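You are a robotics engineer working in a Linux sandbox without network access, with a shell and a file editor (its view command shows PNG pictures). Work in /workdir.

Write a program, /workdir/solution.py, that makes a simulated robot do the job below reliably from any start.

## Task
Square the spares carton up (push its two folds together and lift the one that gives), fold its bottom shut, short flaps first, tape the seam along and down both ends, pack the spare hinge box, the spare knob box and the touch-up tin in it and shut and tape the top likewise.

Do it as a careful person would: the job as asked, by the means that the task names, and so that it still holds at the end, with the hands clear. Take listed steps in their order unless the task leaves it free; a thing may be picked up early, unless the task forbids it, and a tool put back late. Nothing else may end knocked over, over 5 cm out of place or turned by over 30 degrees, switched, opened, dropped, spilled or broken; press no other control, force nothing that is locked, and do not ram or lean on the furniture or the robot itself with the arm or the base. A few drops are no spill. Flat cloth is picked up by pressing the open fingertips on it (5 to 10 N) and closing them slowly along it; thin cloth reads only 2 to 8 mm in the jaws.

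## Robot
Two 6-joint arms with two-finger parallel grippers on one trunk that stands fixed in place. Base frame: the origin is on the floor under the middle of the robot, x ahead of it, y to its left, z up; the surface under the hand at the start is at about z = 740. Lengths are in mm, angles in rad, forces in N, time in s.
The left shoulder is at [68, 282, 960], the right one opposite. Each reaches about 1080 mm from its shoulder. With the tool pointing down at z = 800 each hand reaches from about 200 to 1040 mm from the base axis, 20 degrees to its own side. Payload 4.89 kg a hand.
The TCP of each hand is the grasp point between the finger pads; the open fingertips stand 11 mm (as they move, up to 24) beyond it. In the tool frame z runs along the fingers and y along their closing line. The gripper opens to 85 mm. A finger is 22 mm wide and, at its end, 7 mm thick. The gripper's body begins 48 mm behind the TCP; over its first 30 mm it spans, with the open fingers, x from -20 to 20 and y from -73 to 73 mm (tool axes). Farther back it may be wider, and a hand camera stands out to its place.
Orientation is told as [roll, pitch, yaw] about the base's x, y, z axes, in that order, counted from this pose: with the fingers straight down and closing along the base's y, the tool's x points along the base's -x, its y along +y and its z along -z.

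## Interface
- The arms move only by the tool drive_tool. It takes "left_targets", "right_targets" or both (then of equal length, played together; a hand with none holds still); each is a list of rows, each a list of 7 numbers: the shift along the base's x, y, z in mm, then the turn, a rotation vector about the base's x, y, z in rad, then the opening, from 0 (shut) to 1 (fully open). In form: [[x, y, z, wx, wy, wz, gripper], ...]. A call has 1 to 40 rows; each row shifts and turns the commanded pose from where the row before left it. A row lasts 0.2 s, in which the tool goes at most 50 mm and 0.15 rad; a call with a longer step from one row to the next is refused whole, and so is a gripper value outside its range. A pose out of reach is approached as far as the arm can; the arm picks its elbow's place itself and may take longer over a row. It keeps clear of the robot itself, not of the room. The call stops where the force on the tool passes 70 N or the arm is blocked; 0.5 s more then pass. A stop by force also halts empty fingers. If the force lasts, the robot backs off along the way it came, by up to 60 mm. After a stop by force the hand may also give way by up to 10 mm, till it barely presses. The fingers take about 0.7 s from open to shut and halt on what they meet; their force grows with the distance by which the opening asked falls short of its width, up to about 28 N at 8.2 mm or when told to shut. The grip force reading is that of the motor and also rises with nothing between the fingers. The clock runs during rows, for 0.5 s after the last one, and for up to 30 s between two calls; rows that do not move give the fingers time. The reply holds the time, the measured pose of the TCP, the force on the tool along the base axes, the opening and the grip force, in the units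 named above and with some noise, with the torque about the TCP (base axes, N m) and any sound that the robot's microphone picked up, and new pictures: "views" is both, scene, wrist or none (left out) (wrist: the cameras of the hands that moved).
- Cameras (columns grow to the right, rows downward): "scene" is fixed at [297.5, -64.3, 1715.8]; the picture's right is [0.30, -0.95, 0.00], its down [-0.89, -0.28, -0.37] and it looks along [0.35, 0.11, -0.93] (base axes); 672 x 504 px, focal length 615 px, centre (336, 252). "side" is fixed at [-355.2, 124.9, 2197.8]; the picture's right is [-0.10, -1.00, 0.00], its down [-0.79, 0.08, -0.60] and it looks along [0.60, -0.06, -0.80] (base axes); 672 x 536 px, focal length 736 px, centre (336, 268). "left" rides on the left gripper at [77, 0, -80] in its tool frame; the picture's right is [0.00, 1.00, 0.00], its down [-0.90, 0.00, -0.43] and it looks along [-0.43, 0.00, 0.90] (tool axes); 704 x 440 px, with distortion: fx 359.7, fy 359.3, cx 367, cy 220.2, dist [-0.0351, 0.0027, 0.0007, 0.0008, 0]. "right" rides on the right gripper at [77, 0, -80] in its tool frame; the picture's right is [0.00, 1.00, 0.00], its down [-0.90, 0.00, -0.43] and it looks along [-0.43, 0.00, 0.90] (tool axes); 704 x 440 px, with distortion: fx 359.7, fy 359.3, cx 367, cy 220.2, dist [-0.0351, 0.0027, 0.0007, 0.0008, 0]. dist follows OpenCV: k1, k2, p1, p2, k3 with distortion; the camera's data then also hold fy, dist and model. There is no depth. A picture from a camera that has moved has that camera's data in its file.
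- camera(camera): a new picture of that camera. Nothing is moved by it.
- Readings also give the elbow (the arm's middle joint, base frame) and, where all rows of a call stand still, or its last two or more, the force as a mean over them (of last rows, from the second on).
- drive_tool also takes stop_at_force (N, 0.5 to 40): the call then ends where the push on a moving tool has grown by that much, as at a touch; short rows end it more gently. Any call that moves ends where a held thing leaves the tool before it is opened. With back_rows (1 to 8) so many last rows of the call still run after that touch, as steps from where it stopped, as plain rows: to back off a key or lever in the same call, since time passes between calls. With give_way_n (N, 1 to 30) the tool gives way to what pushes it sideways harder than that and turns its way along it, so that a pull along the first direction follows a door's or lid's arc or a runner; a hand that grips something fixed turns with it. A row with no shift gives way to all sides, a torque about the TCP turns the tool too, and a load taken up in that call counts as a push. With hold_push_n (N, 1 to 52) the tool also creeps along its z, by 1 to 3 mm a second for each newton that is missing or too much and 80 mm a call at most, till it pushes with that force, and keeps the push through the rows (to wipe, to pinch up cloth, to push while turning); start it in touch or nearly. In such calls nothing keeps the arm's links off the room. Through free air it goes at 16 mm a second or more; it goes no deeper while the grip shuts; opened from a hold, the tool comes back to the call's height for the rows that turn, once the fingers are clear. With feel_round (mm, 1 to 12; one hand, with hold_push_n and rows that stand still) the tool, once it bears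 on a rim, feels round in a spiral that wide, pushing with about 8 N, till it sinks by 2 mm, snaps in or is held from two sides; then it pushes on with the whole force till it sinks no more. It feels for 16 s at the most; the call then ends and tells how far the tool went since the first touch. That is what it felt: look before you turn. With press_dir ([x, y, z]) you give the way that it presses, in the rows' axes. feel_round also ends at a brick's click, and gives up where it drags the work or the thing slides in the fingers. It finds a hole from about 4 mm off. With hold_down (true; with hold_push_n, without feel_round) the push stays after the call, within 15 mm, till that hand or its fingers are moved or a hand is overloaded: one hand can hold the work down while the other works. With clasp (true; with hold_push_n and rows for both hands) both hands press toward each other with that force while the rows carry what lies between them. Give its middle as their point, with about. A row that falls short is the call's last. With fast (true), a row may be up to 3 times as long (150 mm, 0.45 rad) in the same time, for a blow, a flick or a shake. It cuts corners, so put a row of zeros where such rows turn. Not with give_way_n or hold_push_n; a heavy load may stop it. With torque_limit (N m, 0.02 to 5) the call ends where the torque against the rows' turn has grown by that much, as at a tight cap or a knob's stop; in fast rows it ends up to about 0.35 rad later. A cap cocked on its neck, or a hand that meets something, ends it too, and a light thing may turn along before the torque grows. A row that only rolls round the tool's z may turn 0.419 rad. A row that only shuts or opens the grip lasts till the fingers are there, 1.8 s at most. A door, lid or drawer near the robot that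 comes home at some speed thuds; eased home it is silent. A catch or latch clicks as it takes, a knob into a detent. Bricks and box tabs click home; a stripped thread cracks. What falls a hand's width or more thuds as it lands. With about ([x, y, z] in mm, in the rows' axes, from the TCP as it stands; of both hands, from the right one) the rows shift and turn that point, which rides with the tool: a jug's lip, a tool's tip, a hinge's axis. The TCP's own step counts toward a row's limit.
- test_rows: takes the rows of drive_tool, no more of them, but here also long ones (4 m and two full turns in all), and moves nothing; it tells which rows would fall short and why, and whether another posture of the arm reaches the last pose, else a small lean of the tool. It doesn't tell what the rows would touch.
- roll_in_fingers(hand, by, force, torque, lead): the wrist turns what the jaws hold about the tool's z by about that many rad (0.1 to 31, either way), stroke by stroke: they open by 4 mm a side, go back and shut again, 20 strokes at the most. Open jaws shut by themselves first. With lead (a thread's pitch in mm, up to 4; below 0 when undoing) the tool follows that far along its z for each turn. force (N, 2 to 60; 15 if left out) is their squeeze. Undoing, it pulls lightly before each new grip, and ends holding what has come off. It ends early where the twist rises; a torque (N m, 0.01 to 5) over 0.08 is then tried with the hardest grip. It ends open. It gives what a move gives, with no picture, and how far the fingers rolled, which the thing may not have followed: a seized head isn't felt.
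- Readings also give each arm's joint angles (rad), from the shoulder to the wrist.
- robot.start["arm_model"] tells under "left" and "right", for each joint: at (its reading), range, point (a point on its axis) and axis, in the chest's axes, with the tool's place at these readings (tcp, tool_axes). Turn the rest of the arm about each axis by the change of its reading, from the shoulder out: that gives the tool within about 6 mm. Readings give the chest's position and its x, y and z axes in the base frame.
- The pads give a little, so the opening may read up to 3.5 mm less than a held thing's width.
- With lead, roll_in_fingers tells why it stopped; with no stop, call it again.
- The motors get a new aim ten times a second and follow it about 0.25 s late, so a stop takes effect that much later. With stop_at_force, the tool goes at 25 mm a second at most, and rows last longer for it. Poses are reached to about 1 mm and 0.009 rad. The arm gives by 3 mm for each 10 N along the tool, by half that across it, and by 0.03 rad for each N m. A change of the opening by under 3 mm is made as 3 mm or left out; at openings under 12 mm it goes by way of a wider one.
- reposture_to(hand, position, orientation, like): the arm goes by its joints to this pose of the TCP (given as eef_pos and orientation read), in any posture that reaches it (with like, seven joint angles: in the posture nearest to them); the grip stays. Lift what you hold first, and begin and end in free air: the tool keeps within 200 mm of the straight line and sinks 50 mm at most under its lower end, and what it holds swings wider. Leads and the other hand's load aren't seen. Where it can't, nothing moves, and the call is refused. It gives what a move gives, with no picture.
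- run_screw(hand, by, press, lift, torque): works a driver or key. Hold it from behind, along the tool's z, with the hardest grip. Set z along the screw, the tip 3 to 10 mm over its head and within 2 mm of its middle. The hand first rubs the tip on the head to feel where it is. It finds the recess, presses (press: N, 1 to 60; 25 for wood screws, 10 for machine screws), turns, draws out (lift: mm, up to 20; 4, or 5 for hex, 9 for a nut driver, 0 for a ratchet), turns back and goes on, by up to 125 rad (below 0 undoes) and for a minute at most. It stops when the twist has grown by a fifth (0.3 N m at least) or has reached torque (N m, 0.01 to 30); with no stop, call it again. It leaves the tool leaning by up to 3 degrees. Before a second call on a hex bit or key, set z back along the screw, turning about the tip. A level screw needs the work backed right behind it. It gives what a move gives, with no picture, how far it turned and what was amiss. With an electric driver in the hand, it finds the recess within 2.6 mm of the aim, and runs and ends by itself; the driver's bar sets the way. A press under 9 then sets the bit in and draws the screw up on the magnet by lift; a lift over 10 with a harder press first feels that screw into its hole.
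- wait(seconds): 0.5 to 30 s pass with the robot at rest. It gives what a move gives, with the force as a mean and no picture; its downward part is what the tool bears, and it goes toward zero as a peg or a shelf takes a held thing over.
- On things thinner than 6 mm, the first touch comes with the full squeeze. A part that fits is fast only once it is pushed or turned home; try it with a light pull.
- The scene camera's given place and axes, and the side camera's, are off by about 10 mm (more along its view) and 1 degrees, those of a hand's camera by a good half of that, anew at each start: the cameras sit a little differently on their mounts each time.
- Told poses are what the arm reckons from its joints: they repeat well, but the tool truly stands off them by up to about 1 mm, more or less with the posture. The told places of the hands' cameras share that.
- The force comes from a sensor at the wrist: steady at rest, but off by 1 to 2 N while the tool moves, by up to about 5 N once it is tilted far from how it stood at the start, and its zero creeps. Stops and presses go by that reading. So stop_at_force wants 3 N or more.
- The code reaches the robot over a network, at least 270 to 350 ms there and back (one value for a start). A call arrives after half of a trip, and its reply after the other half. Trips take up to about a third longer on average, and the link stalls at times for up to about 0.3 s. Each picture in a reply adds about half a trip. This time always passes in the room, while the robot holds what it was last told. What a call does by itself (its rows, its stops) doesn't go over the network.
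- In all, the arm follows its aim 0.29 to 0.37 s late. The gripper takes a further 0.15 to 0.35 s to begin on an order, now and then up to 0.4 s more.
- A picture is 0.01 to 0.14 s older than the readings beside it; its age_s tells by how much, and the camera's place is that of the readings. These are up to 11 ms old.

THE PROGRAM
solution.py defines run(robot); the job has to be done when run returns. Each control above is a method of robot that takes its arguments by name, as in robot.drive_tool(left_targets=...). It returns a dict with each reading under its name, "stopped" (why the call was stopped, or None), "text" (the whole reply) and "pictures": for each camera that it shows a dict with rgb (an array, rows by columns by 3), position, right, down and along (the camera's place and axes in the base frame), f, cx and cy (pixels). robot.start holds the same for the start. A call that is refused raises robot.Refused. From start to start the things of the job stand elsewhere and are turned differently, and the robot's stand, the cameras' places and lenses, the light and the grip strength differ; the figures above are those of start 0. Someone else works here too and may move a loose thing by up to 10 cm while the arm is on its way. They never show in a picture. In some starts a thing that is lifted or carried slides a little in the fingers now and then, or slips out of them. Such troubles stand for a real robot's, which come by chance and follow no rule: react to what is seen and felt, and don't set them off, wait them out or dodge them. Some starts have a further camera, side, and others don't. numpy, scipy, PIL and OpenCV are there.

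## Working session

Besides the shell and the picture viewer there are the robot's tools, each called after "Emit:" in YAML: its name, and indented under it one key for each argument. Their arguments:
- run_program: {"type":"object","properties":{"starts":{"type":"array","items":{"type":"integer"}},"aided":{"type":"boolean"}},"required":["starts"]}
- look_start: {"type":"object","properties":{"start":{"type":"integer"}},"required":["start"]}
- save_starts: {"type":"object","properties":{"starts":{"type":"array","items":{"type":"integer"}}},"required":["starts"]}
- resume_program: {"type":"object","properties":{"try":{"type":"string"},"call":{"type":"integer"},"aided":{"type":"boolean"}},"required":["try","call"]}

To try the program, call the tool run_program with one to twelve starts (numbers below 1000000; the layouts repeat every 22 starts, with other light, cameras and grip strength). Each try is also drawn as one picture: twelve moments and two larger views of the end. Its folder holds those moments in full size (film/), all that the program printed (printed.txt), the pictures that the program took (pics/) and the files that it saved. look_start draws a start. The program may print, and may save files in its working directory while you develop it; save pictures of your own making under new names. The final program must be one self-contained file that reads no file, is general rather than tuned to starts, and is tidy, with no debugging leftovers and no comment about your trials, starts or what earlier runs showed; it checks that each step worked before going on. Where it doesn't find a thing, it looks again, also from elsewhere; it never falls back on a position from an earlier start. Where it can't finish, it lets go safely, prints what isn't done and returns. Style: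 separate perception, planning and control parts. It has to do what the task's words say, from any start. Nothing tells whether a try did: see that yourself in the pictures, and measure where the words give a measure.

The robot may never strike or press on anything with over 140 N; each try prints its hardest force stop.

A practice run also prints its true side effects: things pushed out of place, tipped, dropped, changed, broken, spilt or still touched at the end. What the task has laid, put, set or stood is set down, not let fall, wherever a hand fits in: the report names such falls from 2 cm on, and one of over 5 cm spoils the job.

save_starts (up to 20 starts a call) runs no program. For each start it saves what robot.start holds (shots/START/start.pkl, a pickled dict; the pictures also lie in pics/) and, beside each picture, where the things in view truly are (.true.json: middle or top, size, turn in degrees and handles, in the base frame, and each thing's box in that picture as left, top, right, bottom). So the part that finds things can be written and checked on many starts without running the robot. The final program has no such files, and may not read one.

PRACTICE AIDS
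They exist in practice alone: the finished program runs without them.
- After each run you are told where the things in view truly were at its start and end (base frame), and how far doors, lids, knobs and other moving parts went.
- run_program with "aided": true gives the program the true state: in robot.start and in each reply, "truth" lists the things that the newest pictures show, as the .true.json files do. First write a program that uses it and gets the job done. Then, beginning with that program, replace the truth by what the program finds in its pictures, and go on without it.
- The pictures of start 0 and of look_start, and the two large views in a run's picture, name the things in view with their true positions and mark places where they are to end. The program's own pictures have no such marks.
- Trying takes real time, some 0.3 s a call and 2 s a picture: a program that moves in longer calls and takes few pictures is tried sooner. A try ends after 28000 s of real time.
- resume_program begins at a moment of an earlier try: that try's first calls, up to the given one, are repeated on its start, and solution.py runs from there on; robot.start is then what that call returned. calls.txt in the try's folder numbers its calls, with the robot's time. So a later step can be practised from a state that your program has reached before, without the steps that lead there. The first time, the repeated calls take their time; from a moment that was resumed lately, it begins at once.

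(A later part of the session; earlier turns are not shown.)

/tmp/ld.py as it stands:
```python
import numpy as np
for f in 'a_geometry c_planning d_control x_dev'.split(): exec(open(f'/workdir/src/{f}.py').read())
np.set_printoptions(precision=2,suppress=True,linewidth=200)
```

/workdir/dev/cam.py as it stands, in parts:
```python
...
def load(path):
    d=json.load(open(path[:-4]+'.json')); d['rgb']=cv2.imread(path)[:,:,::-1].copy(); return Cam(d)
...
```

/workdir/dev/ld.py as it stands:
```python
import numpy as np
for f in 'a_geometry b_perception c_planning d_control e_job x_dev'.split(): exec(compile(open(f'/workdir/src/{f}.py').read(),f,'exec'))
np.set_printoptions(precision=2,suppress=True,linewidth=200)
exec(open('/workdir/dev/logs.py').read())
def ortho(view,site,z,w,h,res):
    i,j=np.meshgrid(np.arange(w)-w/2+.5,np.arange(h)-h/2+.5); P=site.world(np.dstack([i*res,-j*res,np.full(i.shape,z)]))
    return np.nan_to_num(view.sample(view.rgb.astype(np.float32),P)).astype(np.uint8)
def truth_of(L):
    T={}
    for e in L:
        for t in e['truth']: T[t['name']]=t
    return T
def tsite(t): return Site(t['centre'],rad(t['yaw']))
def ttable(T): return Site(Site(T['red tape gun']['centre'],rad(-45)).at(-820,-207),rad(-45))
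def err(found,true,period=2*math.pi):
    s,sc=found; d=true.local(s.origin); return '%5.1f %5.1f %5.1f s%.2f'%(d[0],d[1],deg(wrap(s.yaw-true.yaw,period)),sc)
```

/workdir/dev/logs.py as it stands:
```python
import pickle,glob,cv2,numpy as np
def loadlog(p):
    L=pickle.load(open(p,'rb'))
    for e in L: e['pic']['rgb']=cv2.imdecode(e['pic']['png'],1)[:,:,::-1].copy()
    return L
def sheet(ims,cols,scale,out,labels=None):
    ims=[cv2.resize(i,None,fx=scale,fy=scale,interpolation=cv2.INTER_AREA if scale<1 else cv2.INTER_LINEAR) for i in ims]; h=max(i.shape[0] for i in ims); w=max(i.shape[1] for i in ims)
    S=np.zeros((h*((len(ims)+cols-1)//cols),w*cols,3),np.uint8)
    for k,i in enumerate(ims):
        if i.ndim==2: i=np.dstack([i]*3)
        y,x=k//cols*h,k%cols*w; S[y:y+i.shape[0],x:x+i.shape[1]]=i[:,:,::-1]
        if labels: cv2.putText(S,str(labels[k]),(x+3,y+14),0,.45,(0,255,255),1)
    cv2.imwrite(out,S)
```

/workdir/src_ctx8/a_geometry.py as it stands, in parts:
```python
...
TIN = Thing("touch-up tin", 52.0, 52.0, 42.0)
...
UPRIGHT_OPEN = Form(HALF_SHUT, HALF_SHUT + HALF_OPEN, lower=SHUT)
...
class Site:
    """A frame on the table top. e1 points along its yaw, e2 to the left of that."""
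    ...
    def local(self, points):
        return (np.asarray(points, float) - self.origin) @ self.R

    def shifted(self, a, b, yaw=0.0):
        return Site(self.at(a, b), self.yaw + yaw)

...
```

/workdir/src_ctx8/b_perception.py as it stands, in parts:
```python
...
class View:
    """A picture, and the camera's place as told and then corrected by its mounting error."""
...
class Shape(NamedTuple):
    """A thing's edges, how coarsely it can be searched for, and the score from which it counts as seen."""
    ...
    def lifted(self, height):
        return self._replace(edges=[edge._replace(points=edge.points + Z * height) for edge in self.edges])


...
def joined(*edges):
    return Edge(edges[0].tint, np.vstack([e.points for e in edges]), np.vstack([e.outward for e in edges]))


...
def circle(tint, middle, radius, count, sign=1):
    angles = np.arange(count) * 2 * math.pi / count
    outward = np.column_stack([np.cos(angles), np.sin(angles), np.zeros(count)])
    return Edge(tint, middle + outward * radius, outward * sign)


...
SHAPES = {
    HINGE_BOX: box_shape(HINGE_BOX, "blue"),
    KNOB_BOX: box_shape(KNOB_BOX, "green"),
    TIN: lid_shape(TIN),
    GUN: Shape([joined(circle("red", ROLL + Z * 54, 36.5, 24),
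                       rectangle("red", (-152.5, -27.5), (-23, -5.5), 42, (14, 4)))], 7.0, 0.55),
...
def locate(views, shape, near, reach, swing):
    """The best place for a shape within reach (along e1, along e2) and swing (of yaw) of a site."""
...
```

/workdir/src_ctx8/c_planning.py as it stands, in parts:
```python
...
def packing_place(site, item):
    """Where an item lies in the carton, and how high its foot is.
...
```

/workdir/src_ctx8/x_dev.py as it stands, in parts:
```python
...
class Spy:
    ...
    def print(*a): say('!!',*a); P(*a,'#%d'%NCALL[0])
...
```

View /workdir/v/a.png

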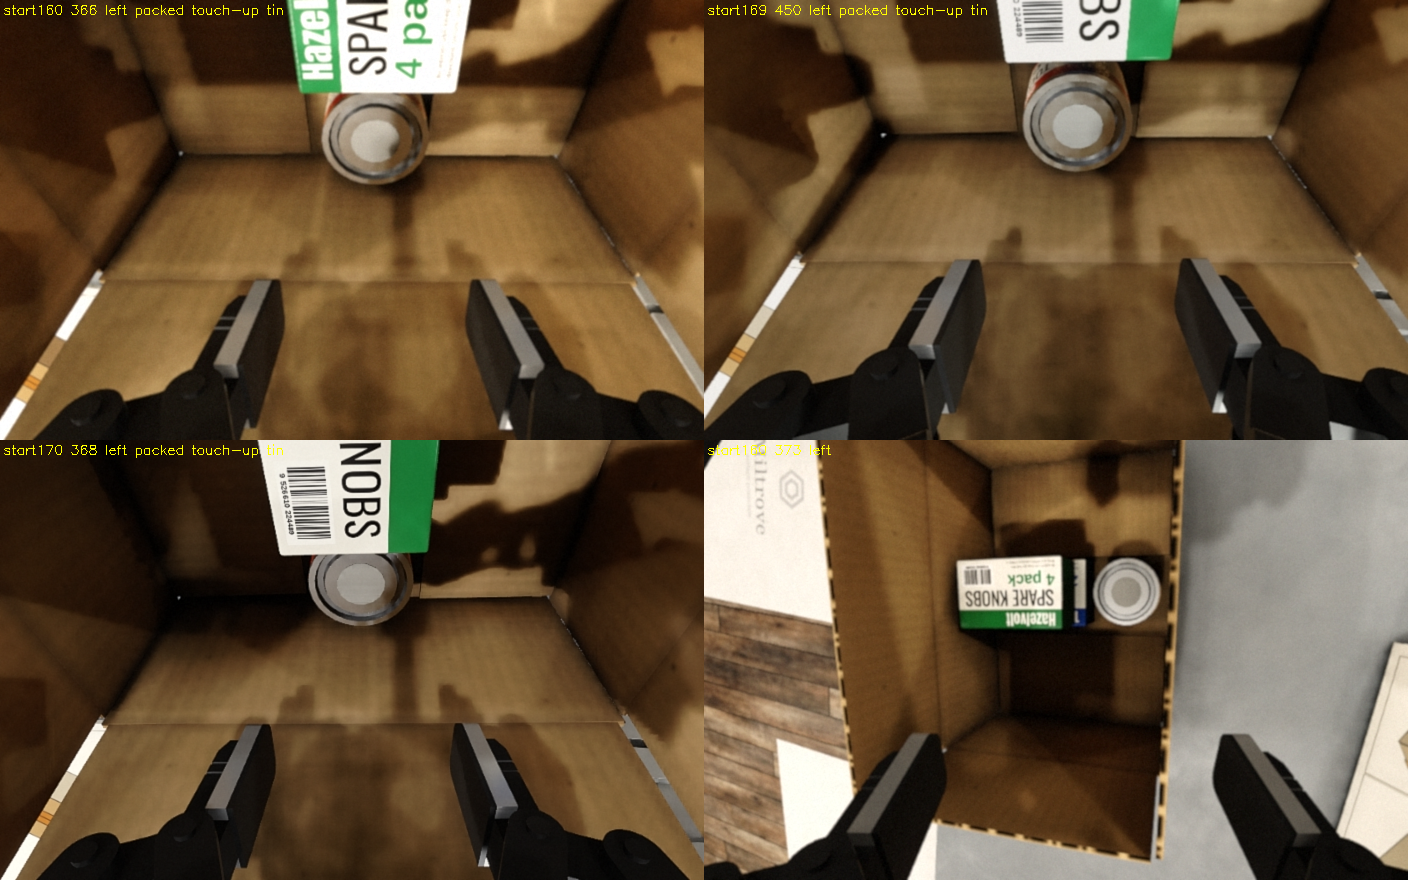

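```bash
cd /workdir && cat > /tmp/t9.py <<'E'
exec(open('/workdir/dev/ld.py').read())
import glob,os
top=Z*TIN.height
S0=SHAPES[TIN]
for p in sorted(glob.glob('runs/04[0-9]_start*/log.pkl')):
    try: L=pickle.load(open(p,'rb'))
    except Exception: continue
    site=None
    for e in L:
        if e.get('tag')=='carton' and e.get('form')==tuple(UPRIGHT_OPEN): site=Site(*e['site'])
        if e['tag'].startswith('packed') and site:
            e['pic']['rgb']=cv2.imdecode(e['pic']['png'],1)[:,:,::-1].copy()
            v=View(e['cam'],e['pic'],e['error']); place,foot=packing_place(site,TIN)
            r=locate([v],S0.lifted(foot),place,30,0)
            o=[locate([v],S0.lifted(foot),site.shifted(a,b),30,0).score for a,b in((70,50),(-70,50),(70,0),(-70,0),(0,-20))]
            print(p[5:17],e['n'],e['tag'][7:16],'%.2f'%r.score,place.local(r.site.origin)[:2],' '.join('%.2f'%x for x in o))
E
python3 /tmp/t9.py 2>&1 | awk '/touch/ {print} !/touch/ {for(i=1;i<=NF;i++) if($i ~ /^0\.[0-9][0-9]$/ && $i>m) m=$i} END{print "max without tin",m}'; sed -n '/^def packing_place/,/^def choose_grasp/p' src/c_planning.py | head -80
```

```text
041_start9/l 357 touch-up  0.72 [-1.67  0.04] 0.17 0.19 0.19 0.17 0.31
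042_start12/ 375 touch-up  0.61 [0.15 1.49] 0.23 0.25 0.18 0.18 0.31
042_start44/ 359 touch-up  0.72 [-0.17  2.01] 0.22 0.20 0.18 0.14 0.29
042_start61/ 366 touch-up  0.66 [-0.15  2.2 ] 0.23 0.23 0.22 0.16 0.36
044_start100 353 touch-up  0.64 [1.26 3.08] 0.19 0.30 0.17 0.17 0.26
044_start101 349 touch-up  0.64 [-0.14  3.01] 0.27 0.26 0.17 0.20 0.29
044_start44/ 436 touch-up  0.57 [0.02 1.5 ] 0.32 0.28 0.14 0.22 0.29
044_start63/ 362 touch-up  0.58 [0.44 0.7 ] 0.22 0.24 0.27 0.22 0.30
049_start158 353 touch-up  0.75 [-1.27 -0.1 ] 0.23 0.24 0.22 0.24 0.28
049_start159 367 touch-up  0.62 [0.05 2.28] 0.19 0.23 0.23 0.22 0.30
049_start160 366 touch-up  0.50 [ 0.06 -1.6 ] 0.28 0.24 0.16 0.18 0.26
049_start161 379 touch-up  0.65 [1.39 3.1 ] 0.27 0.27 0.17 0.22 0.25
049_start162 357 touch-up  0.63 [0.55 1.1 ] 0.28 0.26 0.18 0.19 0.34
049_start164 418 touch-up  0.73 [1.34 2.77] 0.23 0.23 0.26 0.23 0.28
049_start169 450 touch-up  0.55 [-0.81  1.39] 0.34 0.30 0.13 0.15 0.27
049_start170 368 touch-up  0.47 [0.91 3.22] 0.21 0.23 0.21 0.18 0.26
049_start172 477 touch-up  0.71 [-0.65  1.94] 0.27 0.28 0.16 0.17 0.30
max without tin 0.46
def packing_place(site, item):
    """Where an item lies in the carton, and how high its foot is.

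    All lie across the middle, the small box on the large one, where the short flaps swing past them.
    """
    across, yaw, foot = {HINGE_BOX: (-31.5, 90, BOARD), KNOB_BOX: (-31.5, 90, BOARD + HINGE_BOX.height),
                         TIN: (53, -90, BOARD)}[item]
    return site.shifted(0, across, rad(yaw)), foot


def is_packed(item, pose, site):
    """Whether an item stands near enough to its place in the carton to leave room for the others and the flaps."""
    place, foot = packing_place(site, item)
    along, across, up = np.abs((pose.p - flat_pose(item, place, foot).p) @ site.R)
    if up > 9 or angle_between(pose.R[:, 2], Z) > rad(12):
        return False
    if item is TIN:
        return along < 26 and across < 110
    return along < 9 and across < 7 and abs(wrap(site_under(pose).yaw - place.yaw, math.pi)) < rad(10)


PARKING_LANE = 90.0  # from the table's left edge; this strip leads past the leaflet
LANE_END = 310.0  # from the table's front edge


def in_lane(table, point):
    along, back, _ = table.local(point)
    return along < 170 and back > LANE_END


def packing_way(table, site, item, now):
    """The hand's poses from where it lifted an item, out of the parking lane and over the far flap into the carton."""
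    place, foot = packing_place(site, item)
    grasp, way = item_grasp_pose(place, item), []
    over = grasp.moved(Z * OVER_FLAPS + (site.origin - place.origin) / 2)
    if in_lane(table, now.p):
        end = table.at(PARKING_LANE, LANE_END, now.p[2] - TABLE_Z)
        way = [Pose(end, now.R), Pose(site.at(-20, 135, over.p[2] - TABLE_Z), grasp.R)]
    return way + [over], [grasp.moved(Z * 110), grasp.moved(Z * foot)]


def is_parked(table, site):
    along, back, _ = table.local(site.origin)
    return along < 160 and back > 450


def overpasses(table, item, sites):
    """Over how many of the other items at these sites an item has to be carried, now or later, if it is parked first."""
    way = np.linspace(sites[item].origin, table.at(PARKING_LANE, LANE_END), 20)
    return sum(ITEMS.index(other) > ITEMS.index(item) or np.linalg.norm(way - site.origin, axis=1).min() < 70
               for other, site in sites.items() if other is not item)


def parking_place(table, item, blocks):
    """The farthest free place on the strip of table to the left of the leaflet."""
    for back in range(690, 450, -10):
        place = table.shifted(PARKING_LANE, back, math.pi)
        grasp = item_grasp_pose(place, item).opened(item_opening(item))
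        if pose_clearance({"left": grasp}, blocks) >= 12:
            return place
    raise Trouble(f"no free place for the {item.name}")


CAMERA_PLACE = np.array([77.0, 0.0, -80.0])  # of a hand's camera, in the tool's frame
CLEAR_SIGHT = axes((-0.25, 0.0, 0.968), Y)  # the line of sight that passes well over the fingers


def look_pose(eye, target, right):
    """The pose that puts the hand's camera at eye, looking at target, with this way to the picture's right."""
    R = axes(target - eye, right) @ CLEAR_SIGHT.T
    return Pose(eye - R @ CAMERA_PLACE, R, 1.0)


def overhead_poses(hand, target, distance, right, aside=0 * X):
    """Poses that look down on a point: from above and this far aside, then from more and more toward the shoulder."""
    shoulder = MIRROR @ RIGHT_BASE if hand == "left" else RIGHT_BASE
    home = unit((shoulder - target) * (1, 1, 0))
    for slant, farther in itertools.product(np.radians([0, 8, 16, 24, 32, 40]), (0, 90)):
        eye = target + aside + (distance + farther) * (Z * math.cos(slant) + home * math.sin(slant))
        for roll in (0, 180, 30, -30, 150, -150):
```

```bash
cd /workdir && cat src/d_control.py
```

```text
# ======================================================================================
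# Control: moving the arms
# ======================================================================================

class Slipped(Trouble):
    """A held thing left the fingers."""


class Arms:
    """Drives the hands through absolute poses and keeps the newest readings."""

    def __init__(self, robot):
        self.robot, self.reply = robot, robot.start
        self.aim = {hand: self.pose(hand) for hand in HANDS}
        self.blocks = {}  # what travel keeps clear of, by name
        self.loads = {}  # hand -> spheres round what it holds
        self.released_at = None  # where the last held thing left a hand
        self.heard = ""

    def pose(self, hand):
        R = Rotation.from_euler("xyz", self.reply[hand + "_orientation"]).as_matrix() @ TOOL_DOWN
        return Pose(np.array(self.reply[hand + "_eef_pos"], float), R, min(1.0, max(0.0, self.width(hand) / 85)))

    def width(self, hand):
        return float(self.reply[hand + "_width"])

    def force(self, hand):
        return np.array(self.reply[hand + "_contact_force"], float)

    def holds(self, hand):
        """Whether something keeps the fingers from closing as far as they are told to."""
        return self.width(hand) > max(10.0, 85 * self.aim[hand].g + 1.5)

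    def unload(self, hand):
        pose = self.pose(hand)
        self.released_at = pose.p + pose.R @ self.loads.pop(hand)[:, :3].mean(axis=0)

    def forget_aims(self, hands=HANDS):
        for hand in hands:
            self.aim[hand] = self.pose(hand).opened(self.aim[hand].g)

    def _steps(self, path, step, twist):
        """The path cut into steps that are short enough for one row each."""
        now, steps = {hand: self.aim[hand] for hand in path[0]}, []
        for poses in path:
            shifts = {hand: pose.p - now[hand].p for hand, pose in poses.items()}
            turns = {hand: turn_between(now[hand].R, pose.R) for hand, pose in poses.items()}
            count = max(1, *(math.ceil(np.linalg.norm(v) / step) for v in shifts.values()),
                        *(math.ceil(np.linalg.norm(v) / twist) for v in turns.values()))
            for k in range(1, count + 1):
                steps.append({hand: Pose(now[hand].p + shifts[hand] * k / count,
                                         turn_by(turns[hand] * k / count) @ now[hand].R,
                                         now[hand].g if pose.g is None else pose.g) for hand, pose in poses.items()})
            now = steps[-1]
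        return steps

    def _drive(self, steps, options):
        targets = {}
        for hand in steps[0]:
            poses = [self.aim[hand]] + [poses[hand] for poses in steps]
            targets[hand + "_targets"] = [
                [round(float(v), 6) for v in (*(b.p - a.p), *turn_between(a.R, b.R), b.g)]
                for a, b in zip(poses, poses[1:])]
        self.reply = self.robot.drive_tool(**targets, **options)
        self.heard += str(self.reply.get("heard") or "")
        self.aim.update(steps[-1])
        return self.reply["stopped"]

    def move(self, path, step=45.0, twist=0.14, settle=0, touch=None):
        """Goes in straight lines through one or more sets of poses {hand: pose}.

        settle adds rows at rest, over which the force is averaged. With touch, the move ends
        where the push has grown by that much; the result tells whether it did.
        """
        steps = self._steps(path if isinstance(path, list) else [path], step, twist)
        steps += [steps[-1]] * settle
        options = {} if touch is None else {"stop_at_force": touch}
        while steps:
            stopped = self._drive(steps[:40], options)
            if stopped:
                self.forget_aims()
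            for hand in list(self.loads):
                if not self.holds(hand) or (stopped and "left the tool" in stopped and f"({hand} hand)" in stopped):
                    self.unload(hand)
                    raise Slipped("a held thing left the fingers")
            if not stopped:
                steps = steps[40:]
                continue
            if "as much as was asked" in stopped:
                return True
            if "left the tool" not in stopped:
                raise Trouble(stopped)
            reached = np.argmin([sum(np.linalg.norm(pose.p - self.aim[hand].p) for hand, pose in poses.items())
                                 for poses in steps[:40]])
            steps = self._steps(steps[reached:], step, twist)
        for hand in HANDS:
            if np.linalg.norm(self.pose(hand).p - self.aim[hand].p) > 25:
                self.forget_aims([hand])
                raise Trouble(f"the {hand} hand fell short")
        return False

    def shift(self, hand, by, **how):
        return self.move({hand: self.aim[hand].moved(by)}, **how)

    def grip(self, hand, g):
        self.move({hand: self.aim[hand].opened(g)}, settle=1)

    def way_to(self, goal):
        """A path through free air to the poses, round the known blocks."""
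        openings = {hand: max(self.aim[hand].g, goal.get(hand, self.aim[hand]).g or 0.0) for hand in HANDS}
        return plan_travel(self.aim, goal, openings, self.blocks.values(), self.loads)

    def get_clear(self, *hands):
        """Lifts hands that are down in something straight out of it."""
        free = {hand: way_out(hand, self.aim[hand], self.blocks.values(), self.loads) for hand in hands}
        if any(pose is not self.aim[hand] for hand, pose in free.items()):
            trace("clear %s" % [round(pose.p[2] - self.aim[hand].p[2]) for hand, pose in free.items()], self)
            self.move(free, step=20)

    def travel(self, goal):
        self.get_clear(*goal)
        self.move(self.way_to(goal), step=30.0 if self.loads else 45.0, settle=2)
        self.forget_aims(goal)

    def carry(self, hand, *goals):
        """Takes a held thing through the hand's poses, by low and level ways where there are any."""
        self.get_clear(hand)
        for goal in goals:
            path = plan_carry(hand, self.aim, goal.opened(None), self.blocks.values(), self.loads)
            if path:
                self.move(path, step=30.0, settle=2 * (goal is goals[-1]))
            else:
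                trace("no level way", self)
                self.travel({hand: goal.opened(None)})

    def lower(self, hand, pose, early):
        """Lowers a held thing until it lands near the hand's pose, or up to so many mm sooner; tells whether it did.

        A thing that has slid in the fingers lands early.
        """
        if self.move({hand: pose.moved(Z * early).opened(None)}, step=5, touch=6, settle=2):
            trace("met %.1f" % (self.pose(hand).p[2] - pose.p[2]), self)
            return False
        landed = self.move({hand: pose.moved(-Z * 10).opened(None)}, step=2, touch=3.5)
        trace("put %s %.1f" % (landed, self.pose(hand).p[2] - pose.p[2]), self)
        return landed

    def let_go(self, hand, g):
        self.unload(hand)
        self.grip(hand, g)

    def rest(self, *hands):
        goal = {hand: rest_pose(hand) for hand in hands or HANDS}
        if any(np.linalg.norm(pose.p - self.aim[hand].p) > 10 for hand, pose in goal.items()):
            self.travel(goal)

    def draw_back(self):
        """Takes the empty hands out of whatever they are low over: back along the fingers, then up."""
        self.forget_aims()
        for hand in HANDS:
            pose = self.aim[hand]
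            for height in (330, 260, 190):
                path = [pose.backed(20), pose.backed(20).at_height(TABLE_Z + height)]
                if pose.p[2] < TABLE_Z + height and hand not in self.loads and reaches(hand, *path, margin=0.05):
                    self.move([{hand: pose} for pose in path], step=20)
                    break

    def press_down(self, hand, pose, push):
        """Goes to the pose and on downward until the hand pushes with this force; tells how deep it got."""
        free = self.force(hand)
        self.move({hand: pose}, step=8, settle=2)
        for _ in range(8):
            missing = push - (self.force(hand)[2] - free[2])
            if missing < 1:
                break
            self.shift(hand, -Z * min(0.6 * missing, 3.0), settle=2)
        return pose.p[2] - self.pose(hand).p[2]


# ======================================================================================
# Control: the carton
# ======================================================================================

def raised(poses, height):
    return {hand: pose.moved(Z * height) for hand, pose in poses.items()}


def feel_forces(arms):
    return {hand: arms.force(hand) for hand in HANDS}


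def pinch_force(arms, site, free):
    """How hard the hands push toward each other along the carton."""
    return np.mean([sign * (arms.force(hand) - free[hand]) @ site.e1 for hand, sign in ENDS])


def come_in(arms, poses):
    """The last stretch toward a thing, on which nothing should be touched."""
    if arms.move(poses, step=10, touch=6, settle=2):
        raise Trouble("a hand met something on its way in")


def flank_folds(arms, flat, right_lean=rad(1)):
    arms.travel(fold_poses(flat, 12, 40, right_lean))
    come_in(arms, fold_poses(flat, 12, 0, right_lean))


def slide_flat(arms, flat, site):
    """Takes the flat carton between the hands by its two folds and slides it to the site."""
    leans = [rad(lean) for lean in range(1, -40, -4)
             if reaches("right", *(fold_poses(flat, 12, height, rad(lean))["right"] for height in (0, 40)), margin=0.3)]
    if not leans:
        raise Trouble("the carton's far fold is out of reach")
    flank_folds(arms, flat, leans[0])
    arms.move(fold_poses(flat, -1, 0, leans[0]), step=4, settle=1)
    trace("pinch", arms)
    arms.move([fold_poses(flat.towards(site, k / 8), -1, 0, leans[0]) for k in range(1, 9)], step=15)
    arms.move([fold_poses(site, 10, 0, leans[0]), fold_poses(site, 10, 60, leans[0])], step=10)


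def square_up(arms, site):
    """Pushes the folds together and lifts the one that gives, past square so that it stays near it."""
    flank_folds(arms, site)
    free, squeeze = feel_forces(arms), 1.0
    arms.move(fold_poses(site, -squeeze), step=3, settle=2)
    for lift in range(2, 16, 2):
        if pinch_force(arms, site, free) < 24:
            squeeze += 1.2
        poses = fold_poses(site, -squeeze)
        arms.move({"left": poses["left"], "right": poses["right"].moved(Z * lift)}, step=1, settle=2)
        trace("squeeze", arms)
    if pinch_force(arms, site, free) < 4:
        arms.move(fold_poses(site, 10, 14), step=5)
        raise Trouble("the folds were not between the hands")
    arms.move([opening_poses(site, 12, 3), opening_poses(site, 20, 1)]
              + [opening_poses(site, angle) for angle in range(30, 101, 10)], step=10)
    trace("100", arms)
    left = arms.aim["left"]
    arms.move([{"left": left.moved(-site.e1 * 25 + Z * 8)}, {"left": left.moved(-site.e1 * 100 + Z * 100)}], step=25)
    arms.move([{"right": opening_poses(site, angle)["right"]} for angle in (110, 120, 130)], step=10, touch=12)
    trace("130", arms)
    arms.move([{"right": opening_poses(site, angle, ease=np.interp(angle, [50, 130], [6, 0]))["right"]}
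               for angle in range(120, 39, -10)], step=15)
    arms.shift("right", site.e1 * 40 + Z * 60)


def clasp(arms, site, form, swing):
    """Clasps the carton by its end walls, which squares it; returns how far the hands are told to go into them."""
    gaps = (15.0, 15.0 + 1.2 * form.middle / math.tan(rad(form.skew)))
    arms.travel(clasp_poses(site, form.middle, swing, gaps, 40))
    come_in(arms, clasp_poses(site, form.middle, swing, gaps))
    free = feel_forces(arms)
    arms.move(clasp_poses(site, form.middle, swing, (6, 6)), step=10)
    for depth in np.arange(2.0, 8.0):
        arms.move(clasp_poses(site, form.middle, swing, (-depth, -depth)), step=3, settle=2)
        if pinch_force(arms, site, free) > 8:
            trace("clasp %g" % depth, arms)
            return depth
    arms.move(clasp_poses(site, form.middle, swing, gaps), step=10)
    raise Trouble("the carton was not between the hands")


def set_carton_down(arms, site, height, swing, depth):
    arms.move(clasp_poses(site, height + 8, swing, (-depth, -depth)), step=10, settle=2)
    trace("over", arms)
    landed = arms.move(clasp_poses(site, height - 12, swing, (-depth, -depth)), step=2, touch=5)
    height = arms.pose("left").p[2] - clasp_poses(site, 0, swing)["left"].p[2]
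    trace("down %s %.1f" % (landed, height), arms)
    arms.move(clasp_poses(site, height, swing, (15, 15)), step=4)
    arms.move(clasp_poses(site, height, swing, (15, 15), 70), step=25)


def quarter_turn(arms, start, site, before, after):
    """Rolls the carton away from the robot onto its next face, and sets it down at the site."""
    first, last = CLASP_SWING
    depth = clasp(arms, start, before, first)
    path = []
    for angle in np.linspace(0, math.pi / 2, 10):
        clear = before.middle * math.cos(angle) + after.middle * math.sin(angle) + 14
        path.append(clasp_poses(start.towards(site, angle / (math.pi / 2)), clear, first - angle, (-depth, -depth)))
    arms.move(path, step=18, twist=0.09)
    set_carton_down(arms, site, after.middle, last, depth)


def carry_carton(arms, start, site, form):
    """Moves the carton to another site, just clear of the table."""
    depth = clasp(arms, start, form, CARRY_SWING)
    arms.move([clasp_poses(start.towards(site, k / 6), form.middle + 8, CARRY_SWING, (-depth, -depth)) for k in range(7)],
              step=15, twist=0.07)
    set_carton_down(arms, site, form.middle, CARRY_SWING, depth)


def fold_short_flaps(arms, site, middle):
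    """Bends both short flaps far in, so that they spring back only to about level."""
    arms.travel(raised(short_flap_poses(site, middle, 0, 14), 50))
    come_in(arms, short_flap_poses(site, middle, 0, 14))
    free = feel_forces(arms)
    angles = np.linspace(0, OVERBEND, 11)
    path = [short_flap_poses(site, middle, angle) for angle in angles]
    arms.move(path, step=12, settle=2, touch=16)
    trace("short", arms, True)
    reached = angles[np.argmin([np.linalg.norm(poses["left"].p - arms.aim["left"].p) for poses in path])]
    felt = min(np.linalg.norm(arms.force(hand) - free[hand]) for hand in HANDS)
    arms.move([short_flap_poses(site, middle, angle, 3) for angle in np.linspace(reached, min(reached, 50), 6)], step=15)
    arms.move(raised(arms.aim, 80))
    trace("short off", arms, True)
    if felt < 1.5:
        raise Trouble("a short flap was not under its hand")


def fold_long_flaps(arms, site, middle):
    """Folds both long flaps at once, so that their pushes cancel."""
    arms.travel(raised(long_flap_poses(site, middle, 0, 14), 50))
    come_in(arms, long_flap_poses(site, middle, 0, 14))
    free = feel_forces(arms)
    arms.move([long_flap_poses(site, middle, angle) for angle in range(0, 91, 10)], step=8, settle=2)
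    trace("long", arms, True)
    felt = max(np.linalg.norm(arms.force(hand) - free[hand]) for hand in HANDS)
    arms.move([long_flap_poses(site, middle, angle, 2) for angle in (75, 60, 45, 30)], step=15)
    arms.move(raised(arms.aim, 60))
    trace("long off", arms, True)
    if felt > 20:
        raise Trouble("the long flaps do not go down flat")


# ======================================================================================
# Control: the things to pack
# ======================================================================================

def grip_item(arms, item, place):
    """Grips an item from the hand's place over it."""
    grasp = item_grasp_pose(place, item)
    arms.move({"left": grasp.moved(Z * 40)}, step=20)
    come_in(arms, {"left": grasp})
    arms.grip("left", (item.width - 5) / 85)
    trace("grip", arms)
    if abs(arms.width("left") - item.width + 1) > 3:
        arms.grip("left", item_opening(item))
        raise Trouble(f"the {item.name} is not between the fingers")


def put_item(arms, item, place):
    """Sets the held item down on the table and leaves the hand over it."""
    grasp = item_grasp_pose(place, item)
    arms.carry("left", grasp.moved(Z * CARRY_HEIGHT))
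    if not arms.lower("left", grasp, 30):
        arms.shift("left", Z * 30, step=10)
        raise Trouble(f"the {item.name} did not come down on the table")
    arms.let_go("left", (item.width + 9) / 85)
    arms.move({"left": grasp.moved(Z * HOVER)}, step=25, settle=2)


def pack_item(arms, item, way_over, way_down):
    """Sets the held item down in the carton and leaves the hand a little over it."""
    arms.carry("left", *way_over)
    if arms.move({"left": way_down[0]}, step=5, touch=6) or not arms.lower("left", way_down[1], 30):
        arms.move([{"left": pose} for pose in (way_down[0], way_over[-1]) if pose.p[2] > arms.aim["left"].p[2]], step=20)
        raise Trouble(f"the {item.name} met something on its way into the carton")
    arms.let_go("left", (item.width + 9) / 85)
    arms.move({"left": way_down[0]}, step=20, settle=2)


def grip_fallen(arms, hand, rescue):
    """Grips a fallen thing, and tells how high to lift it."""
    above, _, grasp = rescue.way_in
    arms.travel({hand: above})
    met = arms.move([{hand: pose} for pose in rescue.way_in[1:]], step=10, touch=8)
    if not met or np.linalg.norm(arms.pose(hand).p - grasp.p) < 8:
        arms.grip(hand, 0.0 if hand == GUN.hand else (rescue.width - 6) / 85)
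        trace("rescue grip %s %.1f" % (met, rescue.width), arms)
        if abs(arms.width(hand) - rescue.width + 1) < 5:
            return max(above.p[2] - grasp.p[2] - 25, CARRY_HEIGHT)
        arms.grip(hand, grasp.g)
    arms.move([{hand: pose} for pose in rescue.way_in[1::-1] if pose.p[2] > arms.aim[hand].p[2]], step=15)
    raise Trouble("a fallen thing is not between the fingers")


def put_fallen(arms, hand, release):
    arms.carry(hand, release.moved(Z * 70))
    if not arms.lower(hand, release, 55):
        raise Trouble("a fallen thing did not come down on the table")
    arms.let_go(hand, release.g)
    arms.move({hand: arms.aim[hand].backed(BACK_OFF[hand] + 15)}, step=10)
    arms.draw_back()


def drag_fallen(arms, hand, above, first, last):
    """Presses the fingertips on a fallen thing and slides it along."""
    arms.travel({hand: above})
    found = (not arms.move({hand: first.moved(Z * 15)}, step=10, touch=6, settle=2)
             and arms.move({hand: first.moved(-Z * 12)}, step=2, touch=3.5))
    if found:
        arms.press_down(hand, arms.aim[hand], 7)
        trace("pressed %.1f" % (arms.aim[hand].p[2] - first.p[2]), arms)
        arms.shift(hand, last.p - first.p, step=5, touch=14, settle=2)
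        trace("dragged %.1f" % np.linalg.norm(arms.aim[hand].p - last.p), arms)
    arms.move({hand: arms.aim[hand].at_height(above.p[2])}, step=20)
    if not found:
        raise Trouble("a fallen thing is not under the fingers")


def put_anywhere(arms, hand):
    """Lowers a held thing onto whatever is under it, and lets go."""
    arms.move({hand: arms.aim[hand].at_height(TABLE_Z + 20)}, step=5, touch=4)
    arms.let_go(hand, min(1.0, (arms.width(hand) + 14) / 85))
    arms.draw_back()


# ======================================================================================
# Control: the tape gun
# ======================================================================================

def grip_handle(arms, grasp):
    """Grips the tape gun from the hand's place over it."""
    come_in(arms, [{"right": grasp.backed(45)}, {"right": grasp}])
    arms.grip("right", 0.0)
    trace("gun", arms)
    if abs(arms.width("right") - HANDLE_WIDTH) > 4:
        arms.grip("right", GUN_OPENING)
        raise Trouble("the tape gun's handle is not between the fingers")


def leave_handle(arms):
    arms.grip("right", GUN_OPENING)
    arms.move({"right": arms.aim["right"].backed(90)}, step=20)


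def drag_gun(arms, gun):
    """Slides the tape gun, held by the end of its handle, to within reach of the working grip; tells where to."""
    site = gun_rest(gun, 20)
    arms.move({"right": gun_drag_pose(site)}, step=8, twist=0.05, settle=1)
    leave_handle(arms)
    return site


def put_gun(arms, gun):
    grasp = gun_grasp_pose(gun)
    arms.carry("right", grasp.moved(Z * GUN_CARRY))
    if not arms.lower("right", grasp, GUN_CARRY - 5):
        arms.shift("right", Z * 40, step=10)
        raise Trouble("the tape gun did not come down on the table")
    arms.unload("right")
    leave_handle(arms)


def lay_gun_down(arms, gun):
    """Turns a tape gun that sits askew in the fingers level, with its nose always just over the table, and lets go."""
    grasp = gun_grasp_pose(gun)
    above = grasp.moved(Z * GUN_CARRY)
    for poses in arms.way_to({"right": above})[::-4][::-1]:
        arms.move({"right": arms.aim["right"].at_height(above.p[2])}, step=5, touch=4)
        trace("nose %.0f" % (arms.aim["right"].p[2] - TABLE_Z), arms)
        arms.shift("right", Z * 12, step=6)
        arms.move({"right": poses["right"].at_height(arms.aim["right"].p[2])}, step=20, twist=0.1)
    arms.move({"right": grasp}, step=4, touch=15)
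    trace("laid %.0f" % (arms.aim["right"].p[2] - grasp.p[2]), arms)
    arms.unload("right")
    leave_handle(arms)


ROLLING_PUSH = 5.8


class Roller:
    """Keeps the tape gun's roller pressed on the carton, station by station."""

    def __init__(self, arms, site, free):
        self.arms, self.site = arms, site
        self.free = free  # the force readings in free air at the last and at the first tilt
        self.offset = np.zeros(2)  # what the felt forces have added to the stations' places
        self.station = None

    def go(self, station):
        self.station = station
        pose = taping_pose(self.site, *(station.place + self.offset), station.tilt)
        self.arms.move({"right": pose}, step=5, twist=0.07, settle=2)

    def force(self):
        """The carton's force on the roller, along the carton and upward."""
        share = (self.station.tilt - TILT_LAST) / (TILT_FIRST - TILT_LAST)
        return ((self.arms.force("right") - self.free[0] * (1 - share) - self.free[1] * share) @ self.site.R)[[0, 2]]

    def push(self):
        return float(self.force() @ self.station.normal)

    def press(self, push):
        """Moves in or out at the present station until the roller pushes with about this force; on an edge, only out."""
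        normal = self.station.normal
        on_edge = abs(normal[0] * normal[1]) > 0.1
        for _ in range(18):
            excess = self.push() - push
            if normal[0] < -0.5 and self.force()[1] > 5 + push * normal[1]:  # still hangs on the top's edge
                self.offset = self.offset + (-3, 0)
            elif on_edge and excess < 1.5:
                return
            else:
                self.offset = self.offset + normal * np.clip(0.8 * excess, -2.5, 3.0)
                if abs(excess) < 1.5:
                    return
            self.go(self.station)
            if self.offset @ normal < -32:
                break
        if self.push() < 2.5 and not on_edge:
            raise Trouble("the tape gun's roller does not meet the carton")

    def roll(self, stations, push=ROLLING_PUSH):
        """Rolls through the stations; a stretch on which the push was lost is gone over again."""
        for station in stations:
            before = self.station
            self.go(station)
            lost = self.push() < 3 and station.normal @ before.normal > 0.99
            note_roll(self)
            self.press(push)
            if lost:
                self.go(before)
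                self.go(station)


def start_tape(roller, leg):
    """Presses the tape's end on the wall and rolls upward, harder each time, until the tape is heard to unwind."""
    for push in (6.5, 7.5, 8.5):
        roller.arms.heard = ""
        roller.go(leg[0])
        roller.press(push)
        roller.roll(leg[1:], push)
        if "rip" in roller.arms.heard:
            return
    raise Trouble("the tape does not stick")


def cut_tape(roller, station):
    """Rolls back to where the blade reaches the wall, and tips the gun onto it until the tape is heard to part."""
    roller.go(station)
    roller.arms.heard = ""
    for tilt in np.arange(TILT_LAST + 3, 16, 3):
        roller.go(roller.station._replace(tilt=tilt))
        note_roll(roller)
        if "snap" in roller.arms.heard:
            break
        if roller.push() > 8:
            roller.press(6.0)
    trace("cut %g %s" % (roller.station.tilt, roller.arms.heard), roller.arms)


def hold_seam(arms, site, middle):
    """Presses both long flaps shut with the left hand."""
    arms.travel({"left": seam_hold_pose(site, middle, 85)})
    sunk = arms.press_down("left", seam_hold_pose(site, middle, -6), 17)
    trace("seam held %.1f" % sunk, arms, True)
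    if abs(sunk) > 10:
        raise Trouble("the flaps are not under the left hand")


def raise_gun(arms, poses):
    """Turns the tape gun upright through these poses, and tells the force that is read in each."""
    free = []
    for pose in poses:
        arms.travel({"right": pose})
        free.append(arms.force("right"))
    return free


def tape_seam(arms, site, middle, free):
    """Lays one strip from the right end wall over the held seam and down the left one, and cuts it."""
    top = middle + HALF_SHUT
    first, second, corner, leg = seam_stations(top)
    come_in(arms, {"right": taping_pose(site, first[0].place[0] + 33, first[0].place[1], TILT_FIRST)})
    roller = Roller(arms, site, free)
    try:
        roller.offset[:] = 12, -3
        start_tape(roller, first[:4])
        roller.roll(first[4:])
        trace("top", arms, True)
        arms.shift("left", Z * 30, step=10)
        arms.move({"left": side_hold_pose(site, middle, 30)}, step=20, twist=0.1, settle=2)
        arms.press_down("left", side_hold_pose(site, middle), 14)
        trace("side held", arms, True)
        roller.offset[0] = 0
        roller.roll(second)
        level = roller.offset[1] + ROLLING_PUSH  # the gun gives by about 1 mm for each newton
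        roller.roll(corner)
        roller.offset[1] = level
        roller.roll(leg)
        cut_tape(roller, leg[-1]._replace(place=leg[-1].place + (0, 16)))
    finally:
        if roller.station and "right" in arms.loads:
            along, height = roller.station.place + roller.station.normal * 25
            arms.move({"right": taping_pose(site, along, height + 5, roller.station.tilt)}, step=15)
            arms.move({"left": arms.aim["left"].moved(Z * 30).backed(60)}, step=15)
            arms.shift("right", Z * (top + 65 - height), step=15)
```

```bash
cd /workdir && cat > /tmp/t9.py <<'E'
exec(open('/workdir/dev/ld.py').read())
import glob,os
top=Z*TIN.height
g=[circle("white", top, 22.0, 24, -1), circle("white", top, 19.0, 24)]
V={'groove':Shape([joined(*g)],1.5,.55),'+rim':Shape([joined(*g,circle("white",top,25.5,24))],1.5,.55),'+rim+disc':Shape([joined(*g,circle("white",top,25.5,24),circle("white",top,11.5,12))],1.5,.55)}
pos={k:[] for k in V}; neg={k:[] for k in V}; ims=[]
for p in sorted(glob.glob('runs/04[0-9]_start*/log.pkl')):
    try: L=pickle.load(open(p,'rb'))
    except Exception: continue
    site=None
    for e in L:
        if e.get('tag')=='carton' and e.get('form')==tuple(UPRIGHT_OPEN): site=Site(*e['site'])
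        if e['tag'].startswith('packed') and site:
            e['pic']['rgb']=cv2.imdecode(e['pic']['png'],1)[:,:,::-1].copy()
            v=View(e['cam'],e['pic'],e['error']); place,foot=packing_place(site,TIN)
            for k,S in V.items():
                r=locate([v],S.lifted(foot),place,30,0)
                (pos if 'tin' in e['tag'] else neg)[k].append(r.score)
                if 'tin' in e['tag']: neg[k]+=[locate([v],S.lifted(foot),site.shifted(a,b),30,0).score for a,b in((70,50),(-70,50),(0,-20))]
            if 'tin' in e['tag']: ims.append(ortho(v,r.site,foot+42,160,160,.4))
for k in V: print(k,np.sort(pos[k])[:8],np.sort(neg[k])[-8:])
sheet(ims,6,1.0,'v/a.png')
E
python3 /tmp/t9.py
```

```text
groove [0.47 0.5  0.55 0.57 0.58 0.61 0.62 0.63] [0.3  0.3  0.31 0.31 0.32 0.34 0.34 0.36]
+rim [0.43 0.52 0.52 0.55 0.56 0.58 0.6  0.6 ] [0.26 0.26 0.26 0.27 0.27 0.27 0.28 0.28]
+rim+disc [0.49 0.49 0.56 0.57 0.59 0.61 0.63 0.63] [0.23 0.23 0.24 0.25 0.25 0.26 0.26 0.27]
```

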